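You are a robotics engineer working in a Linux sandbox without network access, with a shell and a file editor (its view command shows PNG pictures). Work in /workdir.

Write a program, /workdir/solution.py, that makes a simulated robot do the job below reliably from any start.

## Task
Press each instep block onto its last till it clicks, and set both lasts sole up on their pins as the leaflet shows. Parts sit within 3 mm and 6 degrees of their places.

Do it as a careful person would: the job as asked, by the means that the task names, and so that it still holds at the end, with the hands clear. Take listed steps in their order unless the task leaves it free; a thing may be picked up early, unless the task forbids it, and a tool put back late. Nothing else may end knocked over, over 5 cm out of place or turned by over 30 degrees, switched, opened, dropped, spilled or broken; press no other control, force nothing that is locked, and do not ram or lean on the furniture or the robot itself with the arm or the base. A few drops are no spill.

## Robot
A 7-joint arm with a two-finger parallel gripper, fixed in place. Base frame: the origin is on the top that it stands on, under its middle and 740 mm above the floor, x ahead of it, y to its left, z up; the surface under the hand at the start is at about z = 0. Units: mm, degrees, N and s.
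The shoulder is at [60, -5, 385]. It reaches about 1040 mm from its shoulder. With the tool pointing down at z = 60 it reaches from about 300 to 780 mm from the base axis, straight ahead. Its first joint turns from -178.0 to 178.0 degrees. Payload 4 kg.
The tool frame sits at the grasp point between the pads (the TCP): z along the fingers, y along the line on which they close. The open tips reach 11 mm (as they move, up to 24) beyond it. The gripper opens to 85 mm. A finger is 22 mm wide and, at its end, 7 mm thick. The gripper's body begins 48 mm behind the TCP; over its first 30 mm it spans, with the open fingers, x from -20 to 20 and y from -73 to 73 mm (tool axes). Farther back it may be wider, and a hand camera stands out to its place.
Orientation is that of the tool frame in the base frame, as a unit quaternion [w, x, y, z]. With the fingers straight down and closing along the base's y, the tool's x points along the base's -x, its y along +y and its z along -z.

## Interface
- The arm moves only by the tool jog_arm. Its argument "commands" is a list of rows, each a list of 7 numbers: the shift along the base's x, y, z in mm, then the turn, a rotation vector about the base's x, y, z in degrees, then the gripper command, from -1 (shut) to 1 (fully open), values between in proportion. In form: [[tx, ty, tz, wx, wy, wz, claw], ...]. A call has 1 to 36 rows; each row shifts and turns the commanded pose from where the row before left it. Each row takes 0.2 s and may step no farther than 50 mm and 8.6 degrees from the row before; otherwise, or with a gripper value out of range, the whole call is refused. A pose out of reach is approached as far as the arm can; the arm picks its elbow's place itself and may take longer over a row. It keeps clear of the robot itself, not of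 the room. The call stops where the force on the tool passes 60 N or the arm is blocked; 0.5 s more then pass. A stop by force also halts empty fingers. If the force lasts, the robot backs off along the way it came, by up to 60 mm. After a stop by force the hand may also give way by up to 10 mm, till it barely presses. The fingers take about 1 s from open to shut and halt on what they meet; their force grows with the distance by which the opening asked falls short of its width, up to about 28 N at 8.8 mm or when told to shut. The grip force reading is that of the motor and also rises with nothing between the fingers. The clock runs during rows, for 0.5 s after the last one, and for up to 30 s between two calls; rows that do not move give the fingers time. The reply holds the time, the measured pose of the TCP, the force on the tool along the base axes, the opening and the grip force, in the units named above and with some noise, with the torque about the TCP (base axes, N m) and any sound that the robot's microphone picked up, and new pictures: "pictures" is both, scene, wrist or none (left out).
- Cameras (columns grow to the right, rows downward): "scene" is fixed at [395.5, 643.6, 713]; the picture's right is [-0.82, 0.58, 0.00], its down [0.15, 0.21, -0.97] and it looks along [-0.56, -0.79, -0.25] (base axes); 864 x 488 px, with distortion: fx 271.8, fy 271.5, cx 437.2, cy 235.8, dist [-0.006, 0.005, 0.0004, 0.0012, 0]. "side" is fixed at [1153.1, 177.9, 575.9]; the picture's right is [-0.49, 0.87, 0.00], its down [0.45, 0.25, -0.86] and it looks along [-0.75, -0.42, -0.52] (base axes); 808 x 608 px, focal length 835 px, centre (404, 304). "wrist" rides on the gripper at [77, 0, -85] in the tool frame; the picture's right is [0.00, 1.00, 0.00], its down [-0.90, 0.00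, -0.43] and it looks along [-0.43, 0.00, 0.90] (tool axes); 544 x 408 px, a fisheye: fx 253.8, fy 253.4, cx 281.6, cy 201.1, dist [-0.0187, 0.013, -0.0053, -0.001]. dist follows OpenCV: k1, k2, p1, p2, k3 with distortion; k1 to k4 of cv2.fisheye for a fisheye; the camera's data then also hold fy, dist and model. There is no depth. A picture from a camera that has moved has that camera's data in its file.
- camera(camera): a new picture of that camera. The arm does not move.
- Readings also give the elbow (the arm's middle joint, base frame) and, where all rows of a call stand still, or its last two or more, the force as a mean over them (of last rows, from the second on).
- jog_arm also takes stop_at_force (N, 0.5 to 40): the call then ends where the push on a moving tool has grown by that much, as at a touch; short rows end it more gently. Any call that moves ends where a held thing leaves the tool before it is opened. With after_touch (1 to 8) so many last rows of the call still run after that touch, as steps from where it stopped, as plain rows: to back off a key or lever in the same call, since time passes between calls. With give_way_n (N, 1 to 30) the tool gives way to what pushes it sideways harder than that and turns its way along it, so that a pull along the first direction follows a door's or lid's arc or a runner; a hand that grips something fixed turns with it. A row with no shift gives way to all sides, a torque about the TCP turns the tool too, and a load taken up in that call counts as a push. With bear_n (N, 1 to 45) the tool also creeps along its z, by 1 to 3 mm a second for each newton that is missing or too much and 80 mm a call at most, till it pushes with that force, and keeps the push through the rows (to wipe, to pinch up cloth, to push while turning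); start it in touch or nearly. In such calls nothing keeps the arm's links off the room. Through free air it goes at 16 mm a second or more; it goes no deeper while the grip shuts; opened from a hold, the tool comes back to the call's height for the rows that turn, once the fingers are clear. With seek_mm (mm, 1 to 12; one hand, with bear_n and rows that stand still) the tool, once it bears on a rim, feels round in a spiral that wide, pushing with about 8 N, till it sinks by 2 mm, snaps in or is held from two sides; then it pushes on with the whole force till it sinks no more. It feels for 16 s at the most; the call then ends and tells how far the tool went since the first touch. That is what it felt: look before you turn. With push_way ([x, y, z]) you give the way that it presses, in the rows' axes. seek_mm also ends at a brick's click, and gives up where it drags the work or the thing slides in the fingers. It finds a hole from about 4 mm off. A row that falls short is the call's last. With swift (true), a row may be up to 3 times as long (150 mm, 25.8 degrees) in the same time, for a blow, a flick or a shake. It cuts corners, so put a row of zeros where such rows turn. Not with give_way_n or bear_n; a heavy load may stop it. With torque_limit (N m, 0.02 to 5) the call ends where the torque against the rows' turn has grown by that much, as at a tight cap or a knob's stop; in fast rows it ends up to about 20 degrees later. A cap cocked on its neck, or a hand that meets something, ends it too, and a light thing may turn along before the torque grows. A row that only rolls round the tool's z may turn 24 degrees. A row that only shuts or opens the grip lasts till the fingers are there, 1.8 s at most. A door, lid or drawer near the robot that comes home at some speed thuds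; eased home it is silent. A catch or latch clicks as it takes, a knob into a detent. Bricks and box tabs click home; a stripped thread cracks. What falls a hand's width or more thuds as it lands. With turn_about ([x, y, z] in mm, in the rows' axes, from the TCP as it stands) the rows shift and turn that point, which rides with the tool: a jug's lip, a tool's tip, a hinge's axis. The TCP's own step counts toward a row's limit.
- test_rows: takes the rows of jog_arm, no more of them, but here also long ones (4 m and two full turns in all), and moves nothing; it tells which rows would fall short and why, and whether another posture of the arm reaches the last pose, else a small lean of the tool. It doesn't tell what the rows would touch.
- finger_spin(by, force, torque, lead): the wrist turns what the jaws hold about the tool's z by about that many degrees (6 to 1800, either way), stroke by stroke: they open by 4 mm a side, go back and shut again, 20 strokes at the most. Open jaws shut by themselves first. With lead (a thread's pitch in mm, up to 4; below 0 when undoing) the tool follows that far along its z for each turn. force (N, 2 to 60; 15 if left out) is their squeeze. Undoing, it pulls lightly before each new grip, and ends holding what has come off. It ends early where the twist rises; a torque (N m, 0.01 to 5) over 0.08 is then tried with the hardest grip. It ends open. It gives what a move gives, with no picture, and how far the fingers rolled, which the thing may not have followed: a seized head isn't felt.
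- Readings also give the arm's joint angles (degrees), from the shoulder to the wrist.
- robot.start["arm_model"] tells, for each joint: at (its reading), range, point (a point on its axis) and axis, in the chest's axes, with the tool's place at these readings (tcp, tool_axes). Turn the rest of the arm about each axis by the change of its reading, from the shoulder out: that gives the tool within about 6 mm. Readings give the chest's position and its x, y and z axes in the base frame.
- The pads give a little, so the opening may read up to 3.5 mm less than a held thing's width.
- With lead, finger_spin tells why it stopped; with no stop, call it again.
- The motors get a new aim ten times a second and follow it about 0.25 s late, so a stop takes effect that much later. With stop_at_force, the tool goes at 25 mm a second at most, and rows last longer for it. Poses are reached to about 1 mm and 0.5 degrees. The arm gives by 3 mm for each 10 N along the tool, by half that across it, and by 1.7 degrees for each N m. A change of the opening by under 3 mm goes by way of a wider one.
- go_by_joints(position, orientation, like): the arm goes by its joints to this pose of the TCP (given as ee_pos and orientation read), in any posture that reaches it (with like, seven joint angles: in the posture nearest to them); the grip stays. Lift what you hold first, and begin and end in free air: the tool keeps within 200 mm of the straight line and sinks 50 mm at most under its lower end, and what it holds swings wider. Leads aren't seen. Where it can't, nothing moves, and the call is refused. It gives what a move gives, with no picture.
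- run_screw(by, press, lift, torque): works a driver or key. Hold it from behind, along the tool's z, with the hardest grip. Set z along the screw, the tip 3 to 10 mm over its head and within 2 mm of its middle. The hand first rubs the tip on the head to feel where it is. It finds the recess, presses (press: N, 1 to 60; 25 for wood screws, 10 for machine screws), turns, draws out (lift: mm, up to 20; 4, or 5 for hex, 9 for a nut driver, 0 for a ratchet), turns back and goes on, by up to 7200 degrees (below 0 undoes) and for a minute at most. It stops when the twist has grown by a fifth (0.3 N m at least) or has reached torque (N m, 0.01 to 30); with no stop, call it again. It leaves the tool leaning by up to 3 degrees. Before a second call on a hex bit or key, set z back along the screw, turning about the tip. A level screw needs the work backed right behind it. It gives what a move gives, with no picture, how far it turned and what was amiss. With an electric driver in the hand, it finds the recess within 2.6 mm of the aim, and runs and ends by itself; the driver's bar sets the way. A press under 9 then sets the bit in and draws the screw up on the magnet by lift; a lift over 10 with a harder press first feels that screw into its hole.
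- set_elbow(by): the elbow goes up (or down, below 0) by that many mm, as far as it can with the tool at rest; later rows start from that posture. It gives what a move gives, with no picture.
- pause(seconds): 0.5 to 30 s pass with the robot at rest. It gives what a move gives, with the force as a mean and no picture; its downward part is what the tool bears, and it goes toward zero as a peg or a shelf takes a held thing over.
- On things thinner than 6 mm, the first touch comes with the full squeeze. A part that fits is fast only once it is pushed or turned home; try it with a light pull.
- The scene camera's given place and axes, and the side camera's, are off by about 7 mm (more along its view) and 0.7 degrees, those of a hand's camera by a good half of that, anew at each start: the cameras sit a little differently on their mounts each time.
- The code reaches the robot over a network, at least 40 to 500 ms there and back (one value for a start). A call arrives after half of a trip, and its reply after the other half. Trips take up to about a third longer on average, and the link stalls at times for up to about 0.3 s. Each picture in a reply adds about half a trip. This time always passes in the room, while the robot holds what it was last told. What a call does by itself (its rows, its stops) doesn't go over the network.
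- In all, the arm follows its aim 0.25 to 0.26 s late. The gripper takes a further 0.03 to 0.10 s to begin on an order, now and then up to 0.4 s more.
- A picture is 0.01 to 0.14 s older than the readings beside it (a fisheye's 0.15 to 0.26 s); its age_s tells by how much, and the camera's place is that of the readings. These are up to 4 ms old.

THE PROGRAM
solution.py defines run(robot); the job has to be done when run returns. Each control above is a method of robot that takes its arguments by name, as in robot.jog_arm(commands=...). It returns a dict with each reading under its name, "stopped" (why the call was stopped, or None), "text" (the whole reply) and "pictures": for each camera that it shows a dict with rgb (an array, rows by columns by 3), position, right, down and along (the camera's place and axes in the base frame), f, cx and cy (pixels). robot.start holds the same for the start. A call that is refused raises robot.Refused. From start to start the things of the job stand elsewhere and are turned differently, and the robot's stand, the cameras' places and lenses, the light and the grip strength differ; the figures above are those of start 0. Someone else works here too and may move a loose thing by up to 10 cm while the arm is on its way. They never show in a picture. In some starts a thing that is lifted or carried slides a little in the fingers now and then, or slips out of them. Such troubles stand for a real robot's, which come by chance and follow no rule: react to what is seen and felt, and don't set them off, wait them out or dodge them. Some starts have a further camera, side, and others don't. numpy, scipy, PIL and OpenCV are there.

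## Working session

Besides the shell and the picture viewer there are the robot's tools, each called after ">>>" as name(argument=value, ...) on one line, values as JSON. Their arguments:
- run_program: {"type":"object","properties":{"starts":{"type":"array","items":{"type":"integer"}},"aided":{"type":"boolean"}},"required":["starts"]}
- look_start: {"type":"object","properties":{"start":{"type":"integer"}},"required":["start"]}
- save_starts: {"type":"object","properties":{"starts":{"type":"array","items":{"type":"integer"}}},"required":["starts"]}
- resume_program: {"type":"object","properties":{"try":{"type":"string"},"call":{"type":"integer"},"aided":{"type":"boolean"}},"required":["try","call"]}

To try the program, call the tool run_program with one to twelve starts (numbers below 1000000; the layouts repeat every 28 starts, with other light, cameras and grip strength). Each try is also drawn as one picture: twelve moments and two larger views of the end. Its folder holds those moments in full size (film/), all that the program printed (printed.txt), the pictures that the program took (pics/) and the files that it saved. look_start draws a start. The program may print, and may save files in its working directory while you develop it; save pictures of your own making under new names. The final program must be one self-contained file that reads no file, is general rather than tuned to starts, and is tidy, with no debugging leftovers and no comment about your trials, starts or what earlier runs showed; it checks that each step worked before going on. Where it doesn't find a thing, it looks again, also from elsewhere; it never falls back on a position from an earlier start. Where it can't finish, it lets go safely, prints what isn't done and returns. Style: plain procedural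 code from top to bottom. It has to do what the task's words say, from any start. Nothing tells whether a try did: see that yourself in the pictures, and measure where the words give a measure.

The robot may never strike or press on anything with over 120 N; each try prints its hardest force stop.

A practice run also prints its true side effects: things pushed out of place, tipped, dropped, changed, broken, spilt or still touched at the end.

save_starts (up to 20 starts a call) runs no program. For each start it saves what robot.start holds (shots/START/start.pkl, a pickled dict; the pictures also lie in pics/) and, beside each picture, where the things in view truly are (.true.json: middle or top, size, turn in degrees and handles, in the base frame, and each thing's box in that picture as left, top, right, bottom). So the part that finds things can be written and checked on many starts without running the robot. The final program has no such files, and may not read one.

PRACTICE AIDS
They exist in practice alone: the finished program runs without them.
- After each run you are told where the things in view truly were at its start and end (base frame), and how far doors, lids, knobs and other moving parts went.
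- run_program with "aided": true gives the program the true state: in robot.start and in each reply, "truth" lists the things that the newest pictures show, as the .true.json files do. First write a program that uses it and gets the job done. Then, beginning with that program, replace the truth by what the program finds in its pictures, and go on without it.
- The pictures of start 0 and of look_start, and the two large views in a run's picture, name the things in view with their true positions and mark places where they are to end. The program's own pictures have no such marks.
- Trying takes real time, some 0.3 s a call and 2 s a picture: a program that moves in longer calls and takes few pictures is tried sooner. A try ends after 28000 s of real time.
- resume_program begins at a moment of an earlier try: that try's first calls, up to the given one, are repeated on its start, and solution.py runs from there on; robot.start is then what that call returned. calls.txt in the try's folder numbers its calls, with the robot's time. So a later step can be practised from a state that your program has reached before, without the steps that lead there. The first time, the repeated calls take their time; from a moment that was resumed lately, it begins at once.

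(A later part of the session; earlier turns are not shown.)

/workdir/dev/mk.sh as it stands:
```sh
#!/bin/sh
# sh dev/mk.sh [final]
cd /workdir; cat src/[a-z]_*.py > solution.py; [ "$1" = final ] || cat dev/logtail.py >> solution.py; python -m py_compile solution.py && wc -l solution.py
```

```bash
cd /workdir && cat src/d_arm.py src/e_moves.py
```

```text
# ---------------------------------------------------------------- the arm and the room round it

cell = SimpleNamespace()        # what is known of the robot and the bench; filled in by set_up

DOWN = turn(Y, 180)             # the tool pointing straight down
CAMERA = shift(76.9, 0, -84.6) @ turn(Y, -25.4)     # in the tool's frame, z along its view
JOINTS = [(Z, 1), (Y, 1), (Z, -1), (Y, 1), (Z, -1), (Y, 1), (Z, -1)]
MESH, SPAN = 5, 1150            # cell size and half width of the maps of the bench
GRID = np.dstack([*np.mgrid[-SPAN:SPAN + 1:MESH, -SPAN:SPAN + 1:MESH][::-1], np.zeros((2 * SPAN // MESH + 1,) * 2)])
NO_LOAD = np.zeros((0, 3))


def lattice(*ranges):
    return np.array(list(product(*(np.linspace(low, high, (high - low) // 30 + 2) for low, high in ranges))))


def make_hand():
    """Points on the open fingers, the gripper's body and what is bolted to it, in the tool's frame."""
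    finger = np.r_[lattice((-11, 11), (24, 48), (-20, 19)), lattice((-14, 14), (40, 62), (-48, -25)),
                   lattice((-20, 20), (0, 71), (-78, -48))]
    return np.concatenate([finger, finger * [1, -1, 1], *(circle(0, 0, z, 46) for z in range(-290, -80, 40)),
                           lattice((55, 100), (-20, 20), (-120, -75)), lattice((-55, -40), (-25, 25), (-110, -65)),
                           lattice((50, 75), (-45, 45), (-160, -125))])


HAND = make_hand()
# The robot's own plate, column and camera mast.
FOOT = make_shape([("metal", lattice((-95, 125), (-125, 210), (100, 100)), 0), ("metal", circle(60, 0, 450, 65), 0),
                   ("metal", circle(-55, 165, 1100, 35), 0)])


def joint_frames(postures):
    """Frames of the seven joints and of the tool, for an array of postures."""
    frames, frame = [], shift(*cell.shoulder)
    for k, (axis, sense) in enumerate(JOINTS):
        frame = frame @ turn(axis, sense * postures[..., k])
        frames.append(frame)
        if axis == Y:
            frame = frame @ shift(z=cell.links[k // 2])
    return np.stack([*frames, frame @ turn(Z, 180)], axis=-3)


def postures_for(pose):
    """Postures that reach a pose, with the elbow swung to either side and the wrist bent either way."""
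    upper, fore, hand = cell.links
    wrist = place(pose, [0, 0, -hand]) - cell.shoulder
    reach = norm(wrist)
    if not 200 < reach < upper + fore - 1:
        return np.zeros((0, 7))
    ahead = wrist / reach
    aside = np.cross(ahead, [0, 0, 1]) / norm(ahead[:2])
    along = (upper ** 2 - fore ** 2 + reach ** 2) / (2 * reach)
    swing = np.radians(np.arange(-70, 71, 10))[:, None]
    elbow = along * ahead + np.sqrt(upper ** 2 - along ** 2) * (np.cos(swing) * np.cross(aside, ahead)
                                                                + np.sin(swing) * aside)
    postures, frame = np.zeros((len(swing), 7)), np.eye(3)
    for k, link in ((0, elbow), (2, wrist - elbow), (4, pose[:3, Z])):
        x, y, z = (link[..., None, :] @ frame)[..., 0, :].T
        heading, bend = np.degrees([np.arctan2(y, x), np.arctan2(np.hypot(x, y), z)])
        postures[:, k], postures[:, k + 1] = JOINTS[k][1] * heading, bend
        frame = frame @ (turn(Z, heading) @ turn(Y, bend))[:, :3, :3]
    postures[:, 6] = -bearing((-pose[:3, X] @ frame).T)
    return wrap(np.r_[postures, postures * [1, 1, 1, 1, 1, -1, 1] + [0, 0, 0, 0, 180, 0, 180]])


def follow(postures, poses):
    """The postures passed when the arm is jogged through poses, always by the least joint motion."""
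    track = []
    for pose in poses:
        for _ in range(2):
            frames = joint_frames(postures)
            axes = np.stack([sense * frames[:, k, :3, axis] for k, (axis, sense) in enumerate(JOINTS)], axis=1)
            slopes = np.dstack([np.radians(np.cross(axes, frames[:, 7:, :3, 3] - frames[:, :7, :3, 3])), axes])
            square = slopes.transpose(0, 2, 1) @ slopes + 1e-4 * np.eye(6)
            postures = postures + (slopes @ np.linalg.solve(square, step_between(frames[:, 7], pose)[..., None]))[..., 0]
        track.append(postures)
    return np.array(track)


def in_between(poses, stride, degrees):
    """Poses along the straight lines through the given ones, no farther apart than stride and degrees."""
    filled = [poses[0]]
    for first, second in zip(poses, poses[1:]):
        step = step_between(first, second)
        count = int(max(norm(step[:3]) / stride, norm(step[3:]) / degrees)) + 1
        filled += [shift(*first[:3, 3]) @ nudge(step * k / count) @ shift(*-first[:3, 3]) @ first
                   for k in range(1, count + 1)]
    return np.array(filled)


def squares(points):
    return np.clip(np.round((points[..., :2] + SPAN) / MESH).astype(np.int32), 0, len(GRID) - 1)


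def read_map(chart, points):
    index = squares(points)
    return chart[index[..., Y], index[..., X]]


def disc(radius):
    return cv2.getStructuringElement(cv2.MORPH_ELLIPSE, (2 * round(radius / MESH) + 1,) * 2)


def height_map(shape, pose):
    heights, points = np.zeros(GRID.shape[:2], np.float32), place(pose, shape.points)
    for _, index in sorted(shape.pieces, key=lambda piece: points[piece[1], Z].max()):
        cv2.fillConvexPoly(heights, cv2.convexHull(squares(points[index])), max(float(points[index, Z].max()), 1))
    return heights


def note_footprint(shape, pose):
    """Mark the bench under a known thing, so that it is not taken for a strange one."""
    cell.wood |= cv2.dilate(height_map(shape, pose), disc(20)) > 0


def bench_map():
    """The bench, 700 deep from the wall and as long as the wood round the stand; and the wall behind the leaflet."""
    local = place(inverse(cell.stand), GRID)
    depth = place(inverse(cell.stand) @ cell.leaflet, [115, 0, 0])[X] - local[..., X]
    strip = (depth > 0) & (depth < 700)
    patches = cv2.connectedComponents(np.uint8(strip & cell.wood & (depth < 500)))[1]
    right, left = np.percentile(local[patches == read_map(patches, cell.stand[:3, 3]), Y], [0.3, 99.7])
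    return strip & (local[..., Y] > right) & (local[..., Y] < left), depth <= 0


def map_room(*ignored):
    """Heights of all that stands in the way: widened a little for the hand at work, more under way and for the arm."""
    heights = height_map(FOOT, np.eye(4))
    bench = heights == 0
    if cell.leaflet is not None:
        bench, wall = bench_map()
        strange = cv2.morphologyEx(np.uint8(bench & ~cell.wood), cv2.MORPH_OPEN, disc(15))
        heights = np.max([heights, 130 * strange, np.float32(2000) * wall, height_map(LEAFLET, cell.leaflet),
                          height_map(STAND, cell.stand)], axis=0)
    for part in cell.parts:
        if part.pose is not None and all(part is not other for other in (cell.held, *ignored)):
            heights = np.maximum(heights, height_map(part.shape, part.pose))
    tight, wide, arm = (cv2.dilate(heights, disc(radius)) for radius in (7, 25, 70))
    space = MESH * cv2.distanceTransform(np.uint8(bench & (heights == 0)), cv2.DIST_L2, 5)
    return SimpleNamespace(tight=tight, wide=wide, arm=arm, space=space)


def headroom(chart, poses, points):
    """Height above a map of each of the points, which ride on each of the poses."""
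    moved = points @ np.swapaxes(poses[..., :3, :3], -1, -2) + poses[..., None, :3, 3]
    return moved[..., Z] - read_map(chart, moved)


def arm_headroom(room, frames):
    shoulder, elbow, wrist = (frames[..., k:k + 1, :3, 3] for k in (1, 3, 5))
    shares = np.linspace(0, 1, 6)[:, None]
    points = np.concatenate([elbow + (shoulder - elbow) * shares / 2, elbow + (wrist - elbow) * shares], axis=-2)
    return points[..., Z] - 60 - read_map(room.arm, points)


def raised(room, pose, load):
    """The pose, lifted till the hand and its load are well clear of everything."""
    return shift(z=np.clip(35 - headroom(room.wide, pose, np.r_[HAND, load]).min(), 0, 400)) @ pose


def plan_stroke(room, poses, load):
    """How hard it is for the arm to jog through poses, and the best posture for the first; or None."""
    points = np.r_[HAND, load]
    if headroom(room.tight, np.array(poses), points).min() < -1 or not len(postures_for(poses[-1])):
        return None
    entry, leave = raised(room, poses[0], load), raised(room, poses[-1], load)
    path, postures = in_between([entry, *poses, leave], 50, 12), postures_for(entry)
    postures = postures[(abs(postures - cell.middle) < cell.swing - 6).all(axis=1)]
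    if not len(postures) or headroom(room.tight, path, points).min() < -1:
        return None
    track = follow(postures, path)
    frames = joint_frames(track)
    margins = (cell.swing - abs(track - cell.middle)).min(axis=0)
    usable = (margins.min(axis=1) > 6) & (arm_headroom(room, frames).min(axis=(0, 2)) > 0)
    usable &= (norm(frames[:, :, 7, :3, 3] - path[:, None, :3, 3]).max(axis=0) < 3) & (abs(np.diff(track, axis=0)).max(axis=(0, 2)) < 35)
    if not usable.any():
        return None
    strain = ((np.maximum(30 - margins, 0) ** 2).sum(axis=1) / 10 + abs(np.diff(track, axis=0)).sum(axis=(0, 2)) / 20
              + abs(postures[:, 2]) / 8 + abs(postures - cell.reading["joint angles"]).sum(axis=1) / 15)
    best = np.where(usable, strain, np.inf).argmin()
    return strain[best], follow(postures[[best]], in_between([entry, poses[0]], 50, 12))[-1, 0]


def choose(room, options, load=NO_LOAD, enough=8):
    """The best of the options (cost, strokes, tag) for the arm: its tag and the posture to begin in; or None."""
    found = []
    for cost, strokes, tag in sorted(options, key=lambda option: option[0]):
        plans = list(takewhile(bool, (plan_stroke(room, poses, load) for poses in strokes)))
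        if len(plans) == len(strokes):
            found.append((cost + sum(strain for strain, _ in plans), tag, plans[0][1]))
        if len(found) == enough:
            break
    return min(found, key=lambda item: item[0])[1:] if found else None


def joint_line(postures, degrees):
    """Postures along the straight lines through the given ones, without the first."""
    return np.concatenate([np.linspace(a, b, int(abs(b - a).max() / degrees) + 2)[1:]
                           for a, b in zip(postures, postures[1:])])


def route_cost(room, postures, load):
    """Length of a route, weighted for carrying a load high or away from bare wood, and its count of clashes."""
    line = joint_line(postures, 3)
    frames = joint_frames(line)
    tools = frames[:, 7]
    clashes = (headroom(room.wide, tools, np.r_[HAND, load]) < 15).sum() + (arm_headroom(room, frames) < -10).sum()
    way = norm(np.diff(tools[:, :3, 3], axis=0)) + 2 * norm(np.diff(line, axis=0))
    if len(load):
        way *= 1 + (tools[1:, Z, 3] / 200) ** 2 + 3 * np.maximum(1 - read_map(room.space, tools[1:, :3, 3]) / 60, 0)
    return way.sum() + (clashes > 0) * (1e5 + 100 * clashes), clashes


def find_route(room, start, goal, load):
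    """Postures that lead from start to goal: the straight line in joint angles, bent where that pays."""
    route = np.linspace(start, goal, 4)
    cost, clashes = straight = route_cost(room, route, load)
    random = np.random.default_rng(0)
    for spread in [30, 12, 5] * 200 * bool(clashes or len(load)):
        change = spread * (random.random(7) < 0.4) * (random.normal(size=7) + random.normal(size=(2, 7)) / 2)
        bent = np.clip(route[1:3] + change, cell.middle - cell.swing + 8, cell.middle + cell.swing - 8)
        trial = np.array([start, *bent, goal])
        score = route_cost(room, trial, load)
        if score[0] < cost:
            route, (cost, clashes) = trial, score
    if clashes:
        raise Trouble("no free way for the arm")
    return route if cost < 0.8 * straight[0] else np.array([start, goal])


# ---------------------------------------------------------------- moving and looking

def command(control, **arguments):
    """Use one of the robot's controls, and notice if a held part has gone."""
    try:
        cell.reading = getattr(cell.robot, control)(**arguments)
    except cell.robot.Refused as refusal:
        raise Trouble(f"a move was refused: {refusal}") from None
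    if cell.held and cell.reading["finger_gap"] < 20:
        part, cell.held = cell.held, None
        part.pose = shift(*tool_pose()[:2, 3]) @ resting(part.shape, part.rests[0])
        part.astray = True
        raise Trouble(f"the {part.name} slipped out of the fingers")
    return cell.reading


def heard(sound):
    return any(line.startswith("heard") and sound in line for line in cell.reading["text"].splitlines())


def tool_pose():
    pose = shift(*cell.reading["ee_pos"])
    pose[:3, :3] = Rotation.from_quat(np.roll(cell.reading["orientation"], -1)).as_matrix()
    return pose


def load_points():
    return place(inverse(cell.grip), cell.held.shape.points[::5]) if cell.held else NO_LOAD


def still_rows(count):
    return [[0, 0, 0, 0, 0, 0, cell.claw]] * count


def jog(poses, stride=25, rest=2, **options):
    """Jog along straight lines through poses; tells whether something stopped the tool."""
    path = in_between([tool_pose(), *poses], stride, 7)
    rows = [[*step_between(a, b).tolist(), cell.claw] for a, b in zip(path, path[1:])] + still_rows(rest)
    return any(command("jog_arm", commands=rows[k:k + 36], **options)["stopped"] for k in range(0, len(rows), 36))


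def glide(poses, stride=25, **options):
    """Jog through free air."""
    if jog(poses, stride, **options):
        raise Trouble(f"the hand was stopped: {cell.reading['stopped']}")


def settle_at(pose, stride=25, **options):
    """Jog to a pose and take out what is left of the error."""
    glide([pose], stride, **options)
    for _ in range(3):
        error = step_between(tool_pose(), pose)
        if norm(error[:3]) < 0.6 and norm(error[3:]) < 0.4:
            return
        glide([pose])
    if norm(step_between(tool_pose(), pose)[:3]) > 3:
        raise Trouble("the hand fell short of its place")


def feel_down(depth, force):
    """Lower the tool slowly by up to depth; tells whether it met that force."""
    return jog([shift(z=-depth) @ tool_pose()], 2, 0, stop_at_force=force)


def set_fingers(opening):
    cell.claw = float(np.clip(opening / 42.5 - 1, -1, 1))
    command("jog_arm", commands=still_rows(7))


def lift_clear(room):
    clear = raised(room, tool_pose(), load_points())
    if clear[Z, 3] > tool_pose()[Z, 3] + 8:
        glide([clear], 15)


def go_to(pose, posture):
    """Rise clear, go by the joints to above the pose, and come down to it in the given posture."""
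    room, load = map_room(), load_points()
    lift_clear(room)
    entry = raised(room, pose, load)
    start = follow(np.array([cell.reading["joint angles"]], float), [tool_pose()])[-1, 0]
    goal = follow(posture[None], in_between([pose, entry], 50, 12))[-1, 0]
    for stage in joint_line(find_route(room, start, goal, load), 50):
        tool = joint_frames(stage)[7]
        orientation = np.roll(Rotation.from_matrix(tool[:3, :3]).as_quat(), 1)
        if command("go_by_joints", position=tool[:3, 3].tolist(), orientation=orientation.tolist(),
                   like=stage.tolist())["stopped"]:
            raise Trouble(f"the arm was stopped: {cell.reading['stopped']}")
    if entry[Z, 3] > pose[Z, 3] + 3:
        glide([pose], 15)


def note_wood(view):
    near = norm(GRID - view.pose[:3, 3]) < 2.4 * view.pose[Z, 3]
    cell.wood |= near & (sample(view.masks["wood"], project(view, cell.mount, GRID)) > 0.9)


def look():
    """Take a picture with the hand at rest."""
    picture = command("jog_arm", commands=still_rows(2), pictures="wrist")["pictures"]["wrist"]
    view = make_view(picture, (tool_pose() @ CAMERA)[:3, 3], cell.gains)
    note_wood(view)
    return view


def look_at(target, distance, side=None, slant=-10):
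    """Look down at a point; side is the bearing that the hand should have, if that matters."""
    options = []
    for yaw, lean in product(range(0, 360, 30), (-45, -30, -10, 15, 35)):
        pose = shift(*target) @ turn(Z, yaw) @ DOWN @ turn(Y, lean) @ shift(z=-distance) @ inverse(CAMERA)
        options.append((3 * abs(lean - slant) + (0 if side is None else 3 * abs(wrap(yaw - side))), [[pose]], pose))
    plan = choose(map_room(), options, enough=16)
    if not plan:
        raise Trouble("no place to look from")
    go_to(*plan)
    return look()
```

```bash
cd /workdir && cat src/f_find.py src/g_handle.py
```

```text
# ---------------------------------------------------------------- finding things

def blob_centres(mask):
    _, _, stats, centres = cv2.connectedComponentsWithStats(np.uint8(mask))
    return centres[1:][stats[1:, cv2.CC_STAT_AREA] >= 8]


def find_stand(views):
    """The stand's pose, guessed from a yellow and a blue label the right way apart; or None."""
    found = [(None, 0.6)]
    for view in views:
        labels = [at_height(view, cell.mount, blob_centres(view.masks[colour]), 12) for colour in ("yellow", "blue")]
        for left, right in product(*labels):
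            if abs(norm(left - right) - 2 * PIN[1]) < 18 and norm(left - view.pose[:3, 3]) < 800:
                guess = shift(*(left + right)[:2] / 2) @ turn(Z, bearing(left - right) - 90) @ shift(x=28)
                found.append(fit([view], cell.mount, STAND, guess, LYING_FLAT))
    return max(found, key=lambda item: item[1])[0]


def find_leaflet(views):
    """The pose behind the stand at which the leaflet's foot and sides part bright paper from wood; or None."""
    def rim(margin):
        foot = [[-95 + margin, y, max(1.8 * margin, 0)] for y in np.linspace(-190, 190, 12)]
        return np.array(foot + [[-95 + 150 * t, side * (212 - 1.5 * margin), 265 * t]
                                for side in (-1, 1) for t in np.linspace(0.05, 0.5, 6)])

    poses = np.array([cell.stand @ shift(x, y) @ turn(Z, yaw) for x in range(200, 480, 7)
                      for y in range(-240, 241, 10) for yaw in (-6, -3, 0, 3, 6)])
    paper, beside = (rim(margin) @ poses[:, :3, :3].transpose(0, 2, 1) + poses[:, None, :3, 3] for margin in (5, -5))
    contrast = 0
    for view in views:
        inside, outside = project(view, cell.mount, paper), project(view, cell.mount, beside)
        level = np.log(view.rgb.min(axis=2) + 20)
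        step = np.clip(sample(level, inside) - sample(level, outside), 0, 0.35) / 0.35
        contrast = np.maximum(contrast, step * sample(view.masks["wood"], outside))
    scores = contrast.mean(axis=1)
    return poses[scores.argmax()] if scores.max() > 0.7 else None


def look_round():
    """Draw the hand in high above the bench and turn about the base till the stand and the leaflet are seen."""
    views = [look()]
    heading = bearing(tool_pose()[:3, 3] - cell.shoulder)
    for roll in np.array([-90, 90]) * np.sign(cell.reading["joint angles"][6] + 1e-3):
        for sweep in (0, 45, -45, 90, -90):
            pose = shift(*cell.shoulder[:2]) @ turn(Z, heading + sweep) @ shift(310, 0, 430) @ turn(Z, roll) @ DOWN
            plan = choose(map_room(), [(0, [[pose]], pose)])
            if plan:
                go_to(*plan)
                views.append(look())
                cell.stand = find_stand(views)
                cell.leaflet = None if cell.stand is None else find_leaflet(views)
                if cell.leaflet is not None:
                    note_footprint(STAND, cell.stand)
                    note_footprint(LEAFLET, cell.leaflet)
                    return views
    raise Trouble("the stand and the leaflet were not found")


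def along_bench():
    return [place(cell.stand, [70, y, 0]) for y in (330, -330)]


def survey():
    """Map the bench, learn how the camera sits on the hand, and measure the stand and the parts."""
    views = look_round()
    heading = bearing(cell.stand[:, X])
    for extra in (0, 45):
        for k, target in enumerate(along_bench()):
            views.append(look_at(target, 500, heading + extra + 90 + 180 * k))
            for side, distance, lean in ((90, 300, -30), (0, 370, 15)):
                views.append(look_at(cell.stand[:3, 3], distance, heading + extra + side + 180 * k, lean))
        mount = calibrate(views, cell.stand[:3, 3])
        pose, support = (None, 0) if mount is None else fit(views, mount, STAND, cell.stand, LYING_FLAT, (14, 7, 3, 2))
        if support > 0.5:
            break
    else:
        raise Trouble("the stand could not be measured")
    cell.mount, cell.stand = mount, pose
    leaflet = find_leaflet(views)
    cell.leaflet = cell.leaflet if leaflet is None else leaflet
    for part in cell.parts:
        find_part(part, views[::-1], part.rests[:1])


def blinded(view, part):
    """The view without the pixels of the leaflet and of what could hide the part or be taken for it."""
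    things = [(LEAFLET, cell.leaflet)]
    things += [(other.shape, tool_pose() @ inverse(cell.grip) if other is cell.held else other.pose)
               for other in cell.parts if other is not part and not other.astray
               and (other is cell.held or other.colour == part.colour)]
    covered = np.max([draw_shape(view, cell.mount, shape, pose)[0] for shape, pose in things], axis=0)
    return SimpleNamespace(**{**vars(view), "blind": view.blind | (cv2.dilate(covered, np.ones((7, 7))) > 0)})


def colour_share(views, shape, pose, painted, seen):
    """Of the pixels in which a shape should show the colour painted, the share that have the colour seen."""
    pixels = np.concatenate([view.masks[seen][(draw_shape(view, cell.mount, shape, pose)[0] == PAINT[painted]) & ~view.blind]
                             for view in views])
    return pixels.sum() / (len(pixels) + 10)


def is_genuine(part, views, pose):
    """Whether a fitted pose is on the bench, is filled by the part's colour and does not bear the other pair's."""
    own, other = part.pair.colour, {"yellow": "blue", "blue": "yellow"}[part.pair.colour]
    return (read_map(cv2.dilate(np.uint8(bench_map()[0]), disc(100)), place(pose, part.shape.middle))
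            and colour_share(views, part.shape, pose, part.colour, part.colour) > 0.6
            and colour_share(views, part.shape, pose, own, own) >= colour_share(views, part.shape, pose, own, other))


def find_part(part, views, rests):
    """Find a part anywhere in the views; tells whether it was there."""
    views = [blinded(view, part) for view in views]
    for k, view in enumerate(views):
        mask = view.masks[part.colour] | view.masks[part.pair.colour]
        for pose, support in detect([view, *views[:k], *views[k + 1:]], cell.mount, part.shape, rests, mask):
            trace("cand", part, pose, support)
            if support > 0.6 and is_genuine(part, views, pose):
                part.pose, part.astray = pose, False
                note_footprint(part.shape, pose)
                return True
    return False


def set_joined(pair, joined):
    """Note whether a block is on its last; a block that has come off lies somewhere near."""
    if pair.joined and not joined:
        pair.block.pose, pair.block.astray = shift(*middle_of(pair.last)[:2], -SEAT), True
    if joined:
        pair.block.pose, pair.block.astray = None, True
    pair.joined, pair.last.shape = joined, pair.whole if joined else pair.bare


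def check_block(pair, views):
    if pair.joined and colour_share(views, pair.whole, pair.last.pose, pair.colour, pair.colour) < 0.35:
        set_joined(pair, False)
        raise Trouble(f"the {pair.block.name} has come off its last")


def search(part):
    """Look for a part from two sides at a time: where it was last seen, then all along the bench."""
    places = [] if part.pose is None else [(middle_of(part), 300), (middle_of(part), 420)]
    places += [(target, 480) for target in (cell.stand[:3, 3], *along_bench())] * 2
    for k, (target, distance) in enumerate(places):
        side = bearing(tool_pose()[:, X]) + 180 + 60 * (k > 0)
        views = [look_at(target, distance, side + 90 * n, slant) for n, slant in enumerate((-30, 15))]
        if find_part(part, views, part.rests):
            if part is part.pair.last:
                check_block(part.pair, views)
            return
    raise Trouble(f"the {part.name} was not found")


def track(part, view):
    """Measure a part again in a close view; it must still be about where it was."""
    views = [blinded(view, part)]
    pose, support = fit(views, cell.mount, part.shape, part.pose, leeway_of(part.pose), (16, 8, 4, 2, 2))
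    trace("track", part, pose, support)
    moved = step_between(part.pose, pose)
    if support < 0.65 or norm(moved[:3]) > 15 or norm(moved[3:]) > 12 or not is_genuine(part, views, pose):
        part.astray = True
        raise Trouble(f"the {part.name} is no longer where it was")
    part.pose = pose


def measure_grip(view):
    """Measure how the held part really sits in the fingers."""
    part, tool = cell.held, tool_pose()
    slides = [np.eye(4)] + [shift(x, 0, z) @ turn(Y, tilt) for x, z, tilt in product((-6, 6), (-6, 6), (-12, 12))]
    fits = []
    for slide in slides:
        fits.append(fit([view], cell.mount, part.shape, tool @ slide @ inverse(cell.grip), IN_HAND, (16, 8, 4, 3, 2), tool))
        if fits[0][1] > 0.75:
            break
    pose, support = max(fits, key=lambda item: item[1])
    trace("grip", part, pose, support, step_between(cell.grip, inverse(pose) @ tool), len(fits))
    if support < 0.4:
        raise Trouble(f"the {part.name} does not sit in the fingers as it should")
    cell.grip = inverse(pose) @ tool


# ---------------------------------------------------------------- picking up and putting down

def grip_at(x, z, lean, roll=0):
    """A grip across a part: the tool's pose in the part's frame, pointing down and by lean towards the toe."""
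    return shift(x, 0, z) @ turn(Y, 180 - lean) @ turn(Z, roll)


def load_of(part, grip):
    return place(inverse(grip), part.shape.points[::5])


def pick_stroke(tool):
    return [tool @ shift(z=-95), tool, shift(z=80) @ tool]


def put_stroke(tool):
    return [shift(z=40) @ tool, tool, tool @ shift(z=-80)]


def aim_at(part, grip, slew):
    """The tool's pose for a grip; with slew it comes askew by that angle and the closing fingers turn the part."""
    tool = part.pose @ grip
    return shift(*tool[:3, 3]) @ turn(Z, slew) @ shift(*-tool[:3, 3]) @ tool


def plan_pick(part, grips, room=None):
    """The best of the grips, each (cost, grip, slew), and the posture to begin it in; or None."""
    return choose(room or map_room(part), [(cost, [pick_stroke(aim_at(part, grip, slew))], (grip, slew))
                                           for cost, grip, slew in grips], enough=4)


def close_on(part, grip):
    set_fingers(0)
    trace("gap", cell.reading["finger_gap"])
    if not 35 < cell.reading["finger_gap"] < 73:
        part.astray = True
        raise Trouble(f"the fingers missed the {part.name}")
    cell.held, cell.grip = part, grip


def pick_up(part, grips):
    """Go above a part, measure it afresh, take it and lift it."""
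    plan = plan_pick(part, grips)
    if not plan:
        raise Trouble(f"the {part.name} cannot be reached")
    (grip, slew), posture = plan
    set_fingers(85)
    go_to(pick_stroke(aim_at(part, grip, slew))[0], posture)
    track(part, look())
    hover, tool, lifted = pick_stroke(aim_at(part, grip, slew))
    glide([tool @ shift(z=-70)])
    part.astray = True
    settle_at(tool, 10, stop_at_force=10)
    close_on(part, grip)
    part.astray = False
    glide([lifted], 10)


def lower_onto_bench(pose, posture):
    """Carry the held part to a pose on the bench and lower it till it touches."""
    part = cell.held
    go_to(shift(z=40) @ pose @ cell.grip, posture)
    measure_grip(look())
    tool = pose @ cell.grip
    settle_at(shift(z=max(6, 6 - place(tool, HAND)[:, Z].min())) @ tool, 10, stop_at_force=10)
    if not feel_down(16, 4):
        raise Trouble(f"the {part.name} did not touch the bench")
    trace("touch", tool_pose()[Z, 3] - tool[Z, 3])
    part.pose = pose


def put_down(pose, posture):
    part = cell.held
    lower_onto_bench(pose, posture)
    cell.held = None
    set_fingers(85)
    part.astray = pose[Z, Z] < 0.99
    glide([tool_pose() @ shift(z=-80)], 8)


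def placements(room, attitude, near, space, yaws=range(0, 360, 30)):
    """(cost, pose) for a part in that attitude at each free and handy spot of the bench, turned every way."""
    spots = GRID[::9, ::9].reshape(-1, 3)
    free, reach = read_map(room.space, spots), norm(spots[:, :2] - cell.shoulder[:2])
    costs = abs(reach - 480) / 12 + np.maximum(180 - free, 0) / 3 + norm(spots - near) / 25
    keep = (free >= space) & (reach > 280) & (reach < 700)
    return [(cost, shift(*spot) @ turn(Z, yaw) @ attitude) for cost, spot in zip(costs[keep], spots[keep]) for yaw in yaws]


def plan_put(part, grip, attitude, next_strokes=lambda pose: []):
    """A place for a part held in that grip, from which the next strokes can be made, and the posture; or None."""
    room = map_room(part)
    space = norm(part.shape.points - part.shape.middle).max() + 10
    return choose(room, [(cost, [put_stroke(pose @ grip), *next_strokes(pose)], pose)
                         for cost, pose in placements(room, attitude, middle_of(part), space)])


def carrying_grips(part, attitude):
    """(cost, grip, slew) for the grips that clear the part and the bench both as it lies and in that attitude."""
    grips = []
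    for (k, hold), lean, roll in product(enumerate(part.holds), range(0, 360, 9), (0, 180)):
        grip = hold @ grip_at(0, 0, lean, roll)
        tools = [part.pose @ grip, attitude @ grip]
        upright = min(-tool[Z, Z] for tool in tools)
        if upright < 0.62 or abs(tools[0][Z, Y]) > 0.3:
            continue
        local = place(inverse(grip), part.shape.points)
        back = max(0, (np.where(abs(local[:, X]) < 30, -43, -68) - local[:, Z]).max(),
                   *((place(tool, HAND)[:, Z].min() - 3.5) / tool[Z, Z] for tool in tools))
        if back < 20:
            grips += [(100 * (1 - upright) + 60 * k + 2 * abs(slew), grip @ shift(z=-back), slew) for slew in (0, -22, 22)]
    return grips


def rearrange(part, next_strokes):
    """Move a part to a handier place; one that lies on its side or back is turned till it drops upright."""
    down = -part.pose[Z, :3]
    for tilt in (0, 25, 45, 62):
        attitude = resting(part.shape, turn(Z, bearing(down))[:3, :3] @ turn(Y, -tilt)[:3, :3] @ [0, 0, -1])
        plan = plan_pick(part, carrying_grips(part, attitude))
        if plan and plan_put(part, plan[0][0], attitude, next_strokes if tilt == 0 else lambda pose: []):
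            pick_up(part, [(0, *plan[0])])
            put_down(*plan_put(part, cell.grip, attitude, next_strokes if tilt == 0 else lambda pose: []))
            return
    raise Trouble(f"the {part.name} cannot be moved to a better place")


def make_ready(part, strokes_for):
    """See that a part is found and stands upright where the arm can make the given strokes."""
    for _ in range(4):
        if part.astray:
            search(part)
        if part.pose[Z, Z] > 0.99 and choose(map_room(part), [(0, strokes_for(part.pose), None)]):
            return
        rearrange(part, strokes_for)
    raise Trouble(f"the {part.name} could not be stood upright within reach")


def let_go():
    """Put a held part down on the bench, and leave the hand open and clear."""
    if cell.held:
        part = cell.held
        attitudes = [resting(part.shape, down) for down in part.rests]
        attitude = min(attitudes, key=lambda attitude: (attitude @ cell.grip)[Z, Z])
        plan = plan_put(part, cell.grip, attitude)
        if not plan:
            raise Trouble(f"no place to put down the {part.name}")
        put_down(*plan)
        part.astray = True
    set_fingers(85)
    lift_clear(map_room())
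```

```bash
cd /workdir && cat src/h_task.py dev/logtail.py dev/fake.py dev/env.py
```

```text
# ---------------------------------------------------------------- the job

BLOCK_GRIPS = [grip_at(-1, SEAT + 22.5, 0, roll) for roll in (0, 180)]
LIFT_GRIP = grip_at(-20, 27, -27)
PIN_GRIPS = [grip_at(-18, 13, lean) for lean in (-153, -162, -171)]
# While a last stands on its heel, the loosened fingers go this way over its toe and keep it from falling.
OVER_THE_TOE = [grip_at(25, 22, -27), grip_at(45, 18, -50), grip_at(52, 15, -90), grip_at(45, 13, -130)]


def seat_stroke(tool):
    """It begins a little back, from where the camera sees the last past the block."""
    return [shift(z=80) @ tool @ shift(x=-40), shift(z=40) @ tool, tool]


def last_strokes(pose):
    return [pick_stroke(pose @ LIFT_GRIP)]


def join(pair):
    """Press a block onto its last till it clicks."""
    last, block = pair.last, pair.block
    make_ready(last, lambda pose: [seat_stroke(pose @ BLOCK_GRIPS[0]), *last_strokes(pose)])
    make_ready(block, lambda pose: [pick_stroke(pose @ BLOCK_GRIPS[0])])
    pick_up(block, [(0, grip, 0) for grip in BLOCK_GRIPS
                    if plan_stroke(map_room(last, block), seat_stroke(last.pose @ grip), NO_LOAD)])
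    for sideways in (0, 0, 1.2, -1.2):
        stroke = seat_stroke(last.pose @ cell.grip)
        plan = choose(map_room(last), [(0, [stroke], stroke[0])])
        if not plan:
            raise Trouble(f"the {last.name} cannot be reached")
        go_to(*plan)
        view = look()
        measure_grip(view)
        track(last, view)
        home = last.pose @ shift(0.3, sideways) @ cell.grip
        settle_at(last.pose @ shift(2.5, 0, 40) @ cell.grip)
        settle_at(shift(z=12) @ home, 5, stop_at_force=8)
        feel_down(16, 12)
        trace("seat", heard("snap"), tool_pose()[Z, 3] - home[Z, 3], cell.reading["ft_force"])
        if heard("snap") and tool_pose()[Z, 3] < home[Z, 3] + 2.5:
            break
        glide([shift(z=45) @ tool_pose()], 8)
    else:
        raise Trouble(f"the {block.name} did not click")
    cell.held = None
    set_joined(pair, True)
    set_fingers(70)
    glide([shift(z=80) @ tool_pose()], 10)
    view = look()
    track(last, view)
    check_block(pair, [view])


def on_pin(pair):
    """The pose of a last that sits sole up on its pin."""
    hole = np.multiply(HOLE, [1, pair.hand, 1])
    return cell.stand @ shift(PIN[0], pair.hand * PIN[1], COLLAR_TOP) @ turn(X, 180) @ shift(*-hole)


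def plan_pin(pair, grip, room):
    tool = on_pin(pair) @ grip
    toe = place(inverse(grip), pair.whole.points[pair.whole.points[:, X] > -25][::3])
    return choose(room, [(0, [[shift(z=50) @ tool, tool]], shift(z=50) @ tool)], toe)


def flip_stroke(standing, grip):
    return [standing @ pose for pose in (shift(x=40) @ LIFT_GRIP, LIFT_GRIP, *OVER_THE_TOE, shift(x=38) @ grip, grip,
                                         shift(x=80) @ grip)]


def turn_over(last, grips):
    """Stand the held last on its heel, swing the hand over its toe and take it again from the sole."""
    room = map_room()
    near = (middle_of(last) + cell.stand[:3, 3]) / 2
    places = placements(room, resting(last.shape, (-1, 0, 0)), near, 70, range(0, 360, 20))
    plan = choose(room, [(cost + 15 * k, [flip_stroke(pose, grip)], (pose, grip))
                         for cost, pose in places for k, grip in enumerate(grips)], enough=20)
    if not plan:
        raise Trouble(f"no room to turn the {last.name} over")
    (standing, grip), posture = plan
    lower_onto_bench(standing, posture)
    cell.held, last.astray = None, True
    set_fingers(74.5)
    *swing, home, lifted = flip_stroke(standing, grip)[2:]
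    glide(swing, 12)
    settle_at(home, 10)
    close_on(last, grip)
    last.astray = False
    glide([lifted], 10)


def mount(pair):
    """Set a last sole up on its pin."""
    last = pair.last
    if last.astray:
        search(last)
    room = map_room(last)
    grips = [grip for grip in PIN_GRIPS if plan_pin(pair, grip, room)]
    if not grips:
        raise Trouble(f"the pin of the {last.name} cannot be reached")
    if last.pose[Z, Z] < -0.8 and plan_pick(last, [(0, grip, 0) for grip in grips]):
        pick_up(last, [(0, grip, 0) for grip in grips])
    else:
        make_ready(last, last_strokes)
        pick_up(last, [(0, LIFT_GRIP, 0)])
        turn_over(last, grips)
    for _ in range(3):
        plan = plan_pin(pair, cell.grip, map_room())
        if not plan:
            raise Trouble(f"the {last.name} cannot be brought to its pin")
        go_to(*plan)
        measure_grip(look())
        home = on_pin(pair) @ cell.grip
        settle_at(shift(z=33) @ home, 10)
        feel_down(36, 7)
        trace("pin", tool_pose()[Z, 3] - home[Z, 3], cell.reading["ft_force"], cell.reading["wrist_torque"])
        if tool_pose()[Z, 3] < home[Z, 3] + 7:
            break
        glide([shift(z=50) @ home], 8)
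    else:
        raise Trouble(f"the {last.name} did not go onto its pin")
    cell.held, last.pose, pair.mounted = None, on_pin(pair), True
    set_fingers(75)
    glide([tool_pose() @ shift(z=-90)], 10)
    press_home(pair)


def press_home(pair):
    """Press the heel down with shut fingers; the height at which it stops shows that it is on the pin."""
    tools = [on_pin(pair) @ grip_at(HOLE[X], -24, 180, roll) for roll in range(0, 360, 45)]
    plan = choose(map_room(pair.last), [(0, [[shift(z=45) @ tool, shift(z=-4) @ tool]], tool) for tool in tools])
    if not plan:
        raise Trouble(f"the heel of the {pair.last.name} cannot be reached")
    tool, posture = plan
    go_to(shift(z=45) @ tool, posture)
    set_fingers(0)
    settle_at(shift(z=14) @ tool, 10, stop_at_force=8)
    feel_down(20, 8)
    height = tool_pose()[Z, 3] - tool[Z, 3]
    trace("press", height, cell.reading["ft_force"])
    glide([shift(z=45) @ tool], 10)
    set_fingers(85)
    if height < -4:
        pair.mounted, pair.last.astray = False, True
    if abs(height) > 2.5:
        raise Trouble(f"the {pair.last.name} is not down on its pin")


def check(pair):
    """Measure a mounted last, and turn it on its pin till its toe points the right way."""
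    last, home = pair.last, on_pin(pair)
    for attempt in range(3):
        view = look_at(place(home, [0, 0, 0]), 230, None if attempt == 0 else bearing(tool_pose()[:, X]) + 270)
        pin = shift(*place(home, HOLE))
        guesses = [pin @ turn(Z, yaw) @ inverse(pin) @ home for yaw in (0, -10, 10, -25, 25)]
        pose, support = max((fit([blinded(view, last)], cell.mount, last.shape, guess, ON_PIN, (12, 6, 3, 2, 2), home)
                             for guess in guesses), key=lambda item: item[1])
        skew = wrap(bearing(pose[:, X]) - bearing(home[:, X]))
        trace("check", last, pose, support, skew, step_between(home, pose))
        if support > 0.6 and abs(skew) < 2:
            last.pose, pair.checked = pose, True
            return
        if support > 0.6:
            last.pose = pin @ turn(Z, skew) @ inverse(pin) @ home
            twist(pair)
    press_home(pair)
    raise Trouble(f"the {last.name} does not sit true on its pin")


def twist(pair):
    """Take a mounted last by its heel and turn it about its pin to its place."""
    strokes = [pick_stroke(pair.last.pose @ grip)[:2] + pick_stroke(on_pin(pair) @ grip)[1:]
               for grip in (grip_at(-40, 20, 180, roll) for roll in (0, 180))]
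    plan = choose(map_room(pair.last), [(0, [stroke], stroke) for stroke in strokes])
    if not plan:
        raise Trouble(f"the {pair.last.name} cannot be turned on its pin")
    (hover, before, after, lifted), posture = plan
    set_fingers(78)
    go_to(hover, posture)
    settle_at(before, 10, stop_at_force=10)
    set_fingers(0)
    settle_at(after, 3, stop_at_force=15)
    set_fingers(78)
    glide([lifted], 10)
    pair.last.pose = on_pin(pair)
    press_home(pair)


def set_up(robot):
    model, chest = robot.start["arm_model"], np.array(robot.start["chest position"])
    low, high = np.array(model["range"]).T
    cell.robot, cell.reading, cell.claw = robot, robot.start, 1.0
    cell.shoulder = chest + [*model["point"][0][:2], 0]
    cell.links = norm(np.diff([*model["point"][1::2], model["tcp"]], axis=0))
    cell.middle, cell.swing = (low + high) / 2, (high - low) / 2
    cell.gains, cell.mount = white_balance(robot.start["pictures"]["wrist"]), np.eye(4)
    cell.wood = np.zeros(GRID.shape[:2], bool)
    cell.stand = cell.leaflet = cell.held = cell.grip = None
    cell.pairs = [make_pair("left", 1, "yellow"), make_pair("right", -1, "blue")]
    cell.parts = [part for pair in cell.pairs for part in (pair.last, pair.block)]


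def attempt(step, *arguments):
    """Try a step; tells whether it worked, and says why if not."""
    trace("STEP", step.__name__, *(pair.colour for pair in arguments))
    try:
        step(*arguments)
    except Trouble as trouble:
        print(f"{step.__name__}: {trouble}")
        return False
    return True


def run(robot):
    set_up(robot)
    surveyed = any(attempt(survey) for _ in range(2))
    while surveyed:
        waiting = [pair for pair in cell.pairs if not pair.checked and pair.failures < 8]
        if not waiting:
            break
        pair = min(waiting, key=lambda pair: (pair.joined, pair.mounted, pair.failures))
        if not attempt(check if pair.mounted else mount if pair.joined else join, pair):
            pair.failures += 1
            if not any(attempt(let_go) for _ in range(3)):
                break
    for pair in cell.pairs:
        if not pair.joined:
            print(f"Not done: the {pair.block.name} is not on the {pair.last.name}.")
        if not pair.checked:
            print(f"Not done: the {pair.last.name} does not sit true on its pin.")


# ---- development only: record every call
def trace(tag, *a):
    if a and hasattr(a[0], "holds"):
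        part, pose, support, *rest = a; err = ""
        for t in cell.reading.get("truth") or []:
            if t["name"] == part.name.replace("block", "instep block"):
                mid = [5.7, 1.1 * part.pair.hand, 52.6] if "block" in part.name else [0, 0, 34.3]
                err = "err %s yaw %.1f tilt %.1f/%s" % ((place(pose, mid) - t["centre"]).round(1), wrap(bearing(pose[:, X]) - t["yaw"] - 90), np.degrees(np.arccos(min(pose[Z, Z], 1))), t["tilt"])
        a = (part.name, "%.2f" % support, middle_of(SimpleNamespace(pose=pose, shape=part.shape)).round(), err, *rest)
    print("  %3d" % getattr(cell, "calls", 0), tag, *(round(float(x), 2) if isinstance(x, (float, np.floating)) else x for x in a))
_run = run
def run(robot):
    import pickle, time, traceback, zlib
    np.set_printoptions(precision=2, suppress=True, linewidth=170)
    log = [("start", {}, robot.start)]
    class Proxy:
        start, Refused = robot.start, robot.Refused
        def __getattr__(self, name):
            def call(**k):
                try: r = getattr(robot, name)(**k)
                except robot.Refused as e:
                    log.append((name, k, str(e))); raise
                log.append((name, k, r)); cell.calls = len(log) - 1
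                return r
            return call
    t = time.process_time()
    try: _run(Proxy())
    except Exception: print(traceback.format_exc())
    finally:
        pickle.dump(log, open("log.pkl", "wb"))
        print("calls", len(log) - 1, "pics", sum(1 for _, k, _ in log if k.get("pictures")), "cpu %.0f" % (time.process_time() - t), "sim", cell.reading["time_s"])
exec(open('/workdir/dev/env.py').read())
class Fake:
    class Refused(Exception): pass
    def __init__(s,r): s.q=np.array(r['joint angles'],float); s.n=0; s.gj=0; s.top=0; s.off=0; s.carry=0; s.minm=99; s.r=s.reply()
    def reply(s,claw=1):
        T=joint_frames(s.q)[7]; s.minm=min(s.minm,(cell.swing-abs(s.q-cell.middle)).min())
        return {'ee_pos':T[:3,3],'orientation':np.roll(Rotation.from_matrix(T[:3,:3]).as_quat(),1),'joint angles':s.q,'finger_gap':55,'stopped':None,'text':'heard: snap','ft_force':0,'wrist_torque':0}
    def jog_arm(s,commands,**k):
        T=joint_frames(s.q)[7]; P=[]; s.n+=1
        for row in commands:
            assert norm(row[:3])<=50 and norm(row[3:6])<=8.6
            T=shift(*T[:3,3])@nudge(row[:6])@shift(*-T[:3,3])@T; P.append(T)
        s.q=follow(s.q[None],P)[-1,0]; return s.reply()
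    def go_by_joints(s,position,orientation,like):
        if cell.held:
            p=joint_frames(joint_line([s.q,np.array(like)],3))[:,7,:3,3]; s.top=max(s.top,p[:,2].max()); s.carry+=norm(np.diff(p,axis=0)).sum()
            s.off+=(norm(np.diff(p,axis=0))*~read_map(bench_map()[0],p[1:])).sum()
        s.q=np.array(like); s.n+=1; s.gj+=1; return s.reply()
LOG=[]
def trace(tag,*a): pass
def look(): return None
def track(part,view): pass
def measure_grip(view): pass
def check_block(p,v): pass
def search(part):
    LOG.append('search'); part.astray=False
    if 0.6<part.pose[Z,Z]<0.99 or getattr(part,'fall',0): part.pose=shift(*middle_of(part)[:2])@turn(Z,bearing(part.pose[:,X]))@resting(part.shape,part.rests[0])
def check(pair): look_at(on_pin(pair)[:3,3],230); pair.checked=True
def feel_down(depth,force):
    jog([shift(z=-{(16,4):6,(16,12):12,(36,7):33,(20,8):14}[depth,force])@tool_pose()]); return True
_re=rearrange
def rearrange(part,n): LOG.append('move '+part.name+' r%d'%norm(middle_of(part)[:2]-[60,0])); _re(part,n)
_co=close_on
def close_on(part,grip):
    if grip[Z,Z]>0.5: LOG.append('%d'%np.degrees(np.arctan2(grip[X,Z],-grip[Z,Z])))
    _co(part,grip)
def survey(): pass
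def setup(k):
    vars(cell).update(pickle.load(open(f'/workdir/dev/cell{k}.pkl','rb'))); cell.robot=F=Fake(cell.reading); cell.reading=F.r; LOG.clear(); return F
set_up=lambda r:None
if __name__=='__main__':
  for k in map(int,sys.argv[1:]):
    F=setup(k); t=time.time(); run(F)
    print(k,LOG,'calls',F.n,'gj',F.gj,'top %d carry %d off %d margin %d  %.0fs'%(F.top,F.carry,F.off,F.minm,time.time()-t),flush=True)
import pickle,json,glob,time,sys
for f in sorted(glob.glob('/workdir/src/[a-z]_*.py')): exec(compile(open(f).read(),f,'exec'))
np.set_printoptions(precision=2,suppress=True,linewidth=170)
def overlay(view,mount,items,size=400,reach=3,zoom=True):
    O=[o for shape,pose in items for o in outline(view,mount,shape,pose)]; A=np.concatenate([o[2] for o in O]) if O and zoom else np.array([[12,204.],[532,204]])
    c=(A.min(0)+A.max(0))/2; h=(A.max(0)-A.min(0)).max()/2+12; k=size/2/h
    M=np.array([[k,0,size/2-k*c[0]],[0,k,size/2-k*c[1]]]); im=cv2.warpAffine(view.rgb,M,(size,size),flags=cv2.INTER_CUBIC).clip(0,255).astype(np.uint8)
    for col,bl,at,n in O:
        off,ok=find_edges(view,col,at,n,reach)
        for a,nn,o,g in zip(at,n,off,ok):
            p=np.round((a*k+M[:,2])*8).astype(int); cv2.circle(im,tuple(p),8,(255,255,255) if g else (255,0,255),-1,cv2.LINE_AA,3)
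            if g: cv2.line(im,tuple(p),tuple(np.round(((a+nn*o)*k+M[:,2])*8).astype(int)),(255,0,0),1,cv2.LINE_AA,3)
    return im
def sheet(ims,cols=4,out='/workdir/v/a.png'):
    ims=list(ims)+[ims[0]*0]*(-len(ims)%cols)
    cv2.imwrite(out,np.vstack([np.hstack(ims[i:i+cols]) for i in range(0,len(ims),cols)])[...,::-1])
def start(k): return pickle.load(open(f'/workdir/shots/{k%28}/start.pkl','rb'))
def truth(k): return {t['name']:t for f in glob.glob(f'/workdir/shots/{k%28}/pics/*.true.json') for t in json.load(open(f))['things']}
I4=np.eye(4)
def rundir(run,k=None):
    return sorted(glob.glob(f'/workdir/runs/{run:03d}_start'+('*' if k is None else str(k))))[0]
def load(run,k=None): return pickle.load(open(rundir(run,k)+'/log.pkl','rb'))
def logviews(log):
    g=white_balance(log[0][2]['pictures']['wrist']); out=[]
    for i,(n,k,r) in enumerate(log):
        if k.get('pictures') and not isinstance(r,str):
            v=make_view(r['pictures']['wrist'],(toolof(r)@CAMERA)[:3,3],g); v.call=i; v.reply=r; out.append(v)
    return out
def plain(v,items=(),mount=I4,txt=''):
    im=v.rgb.clip(0,255).astype(np.uint8).copy()
    for shape,pose in items:
        c=draw_shape(v,mount,shape,pose)[0]; cv2.drawContours(im,cv2.findContours(c,cv2.RETR_EXTERNAL,cv2.CHAIN_APPROX_NONE)[0],-1,(255,0,255),1)
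    cv2.putText(im,f'{getattr(v,"call","")} {txt}',(3,18),0,.6,(255,255,0),2); return im
class Replay:
    class Refused(Exception): pass
    def __init__(s,log,upto=None): s.log=log; s.start=log[0][2]; s.i=0; s.upto=upto or len(log)-1
    def __getattr__(s,name):
        def call(**k):
            s.i+=1
            if s.i>s.upto: raise KeyboardInterrupt('end of log')
            n,kk,r=s.log[s.i]; cell.calls=s.i
            if n!=name or bool(kk.get('pictures'))!=bool(k.get('pictures')): raise KeyboardInterrupt(f'diverged at {s.i}')
            if isinstance(r,str): raise s.Refused(r)
            return r
        return call
def surveylog(k): return load(17 if k<2 else 18 if k<14 else 19 if k<26 else 20,k)
def toolof(r):
    T=shift(*r['ee_pos']); T[:3,:3]=Rotation.from_quat(np.roll(r['orientation'],-1)).as_matrix(); return T
_t=open('/workdir/dev/logtail.py').read(); exec(_t[:_t.index('_run = run')])
```

View /workdir/start0/pics/000_side.png

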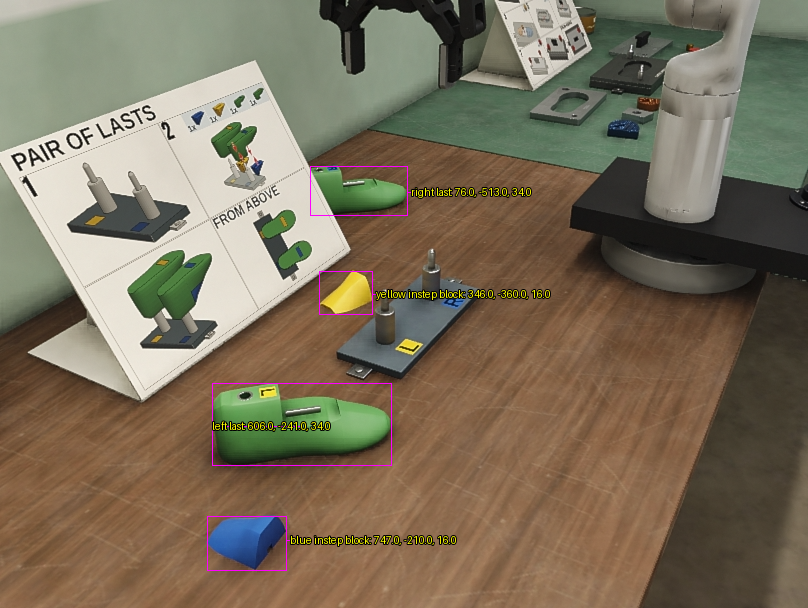

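```bash
cd /workdir && sh dev/mk.sh && cat dev/out.sh; ls runs/020_start26
```

```text
1400 solution.py
cd /workdir; d=$(ls -d runs/*/ | tail -1); echo $d; head -${1:-60} $d/printed.txt | cut -c1-${2:-220}
calls.txt
film
film.png
log.pkl
pics
printed.txt
solution.py
```

>>> run_program(starts=[0], aided=true)

```text
start 0: the program ran to its end; ended at 489 s after 209 calls; force stops 0; side effects: none; picture: runs/021_start0/film.png
truly, at the start (base frame, mm): left last middle [606.0, -241.0, 34.0], turned 42.0 degrees; right last middle [76.0, -513.0, 34.0], turned 45.0 degrees; yellow instep block middle [346.0, -360.0, 16.0], turned -105.0 degrees; blue instep block middle [747.0, -210.0, 16.0], turned -176.0 degrees
truly, at the end (base frame, mm): left last middle [416.0, -313.0, 87.0], turned 0.0 degrees; right last middle [295.0, -313.0, 87.0], turned 0.0 degrees; yellow instep block middle [414.0, -318.0, 68.0], turned 0.0 degrees; blue instep block middle [297.0, -318.0, 68.0], turned 0.0 degrees; last leaflet middle [431.0, -528.0, 133.0], turned 179.0 degrees
-0.11 -1.14] 1
   40 track left last 0.95 [ 604. -241.   35.] err [-1.4 -0.5  0.3] yaw 0.4 tilt 0.0/0
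   49 seat True -0.14 [-2.2, 0.0, 6.7]
   52 track left last 0.84 [ 605. -241.   35.] err [-0.9  0.5  0.3] yaw -0.7 tilt 0.0/0
   52 STEP join blue
   55 track blue block 1.00 [ 746. -210.   16.] err [-1.1  0.4 -0.2] yaw -0.2 tilt 0.0/0
   59 gap 48.4
   65 grip blue block 0.81 [  99. -537.  133.] err [ 0.4 -0.2  0.6] yaw 0.3 tilt 1.4/0 [-0.25 -0.6   0.03 -0.53  1.    0.11] 1
   65 track right last 0.94 [  76. -513.   35.] err [ 0.3 -0.5  0.3] yaw 0.4 tilt 0.0/0
   74 seat True 0.07 [-0.6, 3.8, 10.0]
   77 track right last 0.82 [  77. -514.   35.] err [0.2 0.7 0.3] yaw 0.2 tilt 0.0/0
   77 STEP mount yellow
   83 track left last 0.89 [ 605. -241.   35.] err [-1.1  0.4  0.3] yaw -0.5 tilt 0.0/0
   86 gap 57.3
mount: a move was refused: it found no way there; nothing moved
   87 STEP let_go
   90 grip left last 0.68 [ 650. -205.   74.] err [-1.8 -0.6 -0.4] yaw 0.3 tilt 0.7/0 [-0.36  0.27  0.79  0.25  0.69 -0.35] 9
   95 touch 0.11
   99 STEP mount blue
  105 track right last 0.92 [  76. -515.   35.] err [-1.1  0.1  0.3] yaw 0.1 tilt 0.0/0
  111 gap 56.9
  116 grip right last 0.58 [  23. -383.  129.] err [ 1.8  0.7 -0.2] yaw 16.1 tilt 89.2/90 [ 0.64 -1.7   1.74  0.67 -0.79 -0.13] 9
  121 touch 1.36
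  126 gap 58.5
  133 grip right last 0.67 [ 292. -314.  141.] err [-0.6  0.   0. ] yaw 179.9 tilt 178.7/179 [-1.29 -2.03  0.12 -1.03 -0.17 -1.08] 9
  138 pin -1.19 [-0.8, -0.7, 2.7] [0.07, 0.05, 0.06]
  147 press 0.79 [-0.1, 0.7, 0.2]
  149 STEP mount yellow
  157 cand left last 0.86 [ 652. -205.   35.] err [-1.2  0.2  0.3] yaw -0.1 tilt 0.0/0
  162 track left last 0.88 [ 651. -205.   35.] err [-1.4 -0.2  0.3] yaw -0.0 tilt 0.0/0
  168 gap 57.3
  173 grip left last 0.53 [ 606. -115.  130.] err [-0.3  1.3  0.6] yaw 139.5 tilt 90.2/90 [ 0.07  0.74  0.1   0.32  0.16 -0.09] 9
  177 touch 1.43
  184 gap 59.0
  190 grip left last 0.60 [ 414. -312.  141.] err [-1.2  0.3  0.5] yaw 179.8 tilt 178.7/179 [-0.64  0.05  1.11  1.2  -0.31  0.81] 9
  195 pin -1.1 [-0.9, -3.0, 3.8] [0.06, 0.06, 0.03]
  202 press 0.79 [0.1, 0.0, 0.3]
  204 STEP check blue
  207 check right last 0.87 [ 295. -315.   90.] err [-0.2 -1.4  2.8] yaw 179.3 tilt 178.9/176 -0.72 [ 0.32 -3.83 -0.11  1.09  0.15 -0.72]
  207 STEP check yellow
  209 check left last 0.86 [ 415. -314.   89.] err [-1.5 -1.2  2.7] yaw -179.8 tilt 178.6/176 0.2 [ 0.97 -3.81 -0.17  1.41 -0.2   0.19]
calls 209 pics 26 cpu 45 sim 488.5
```

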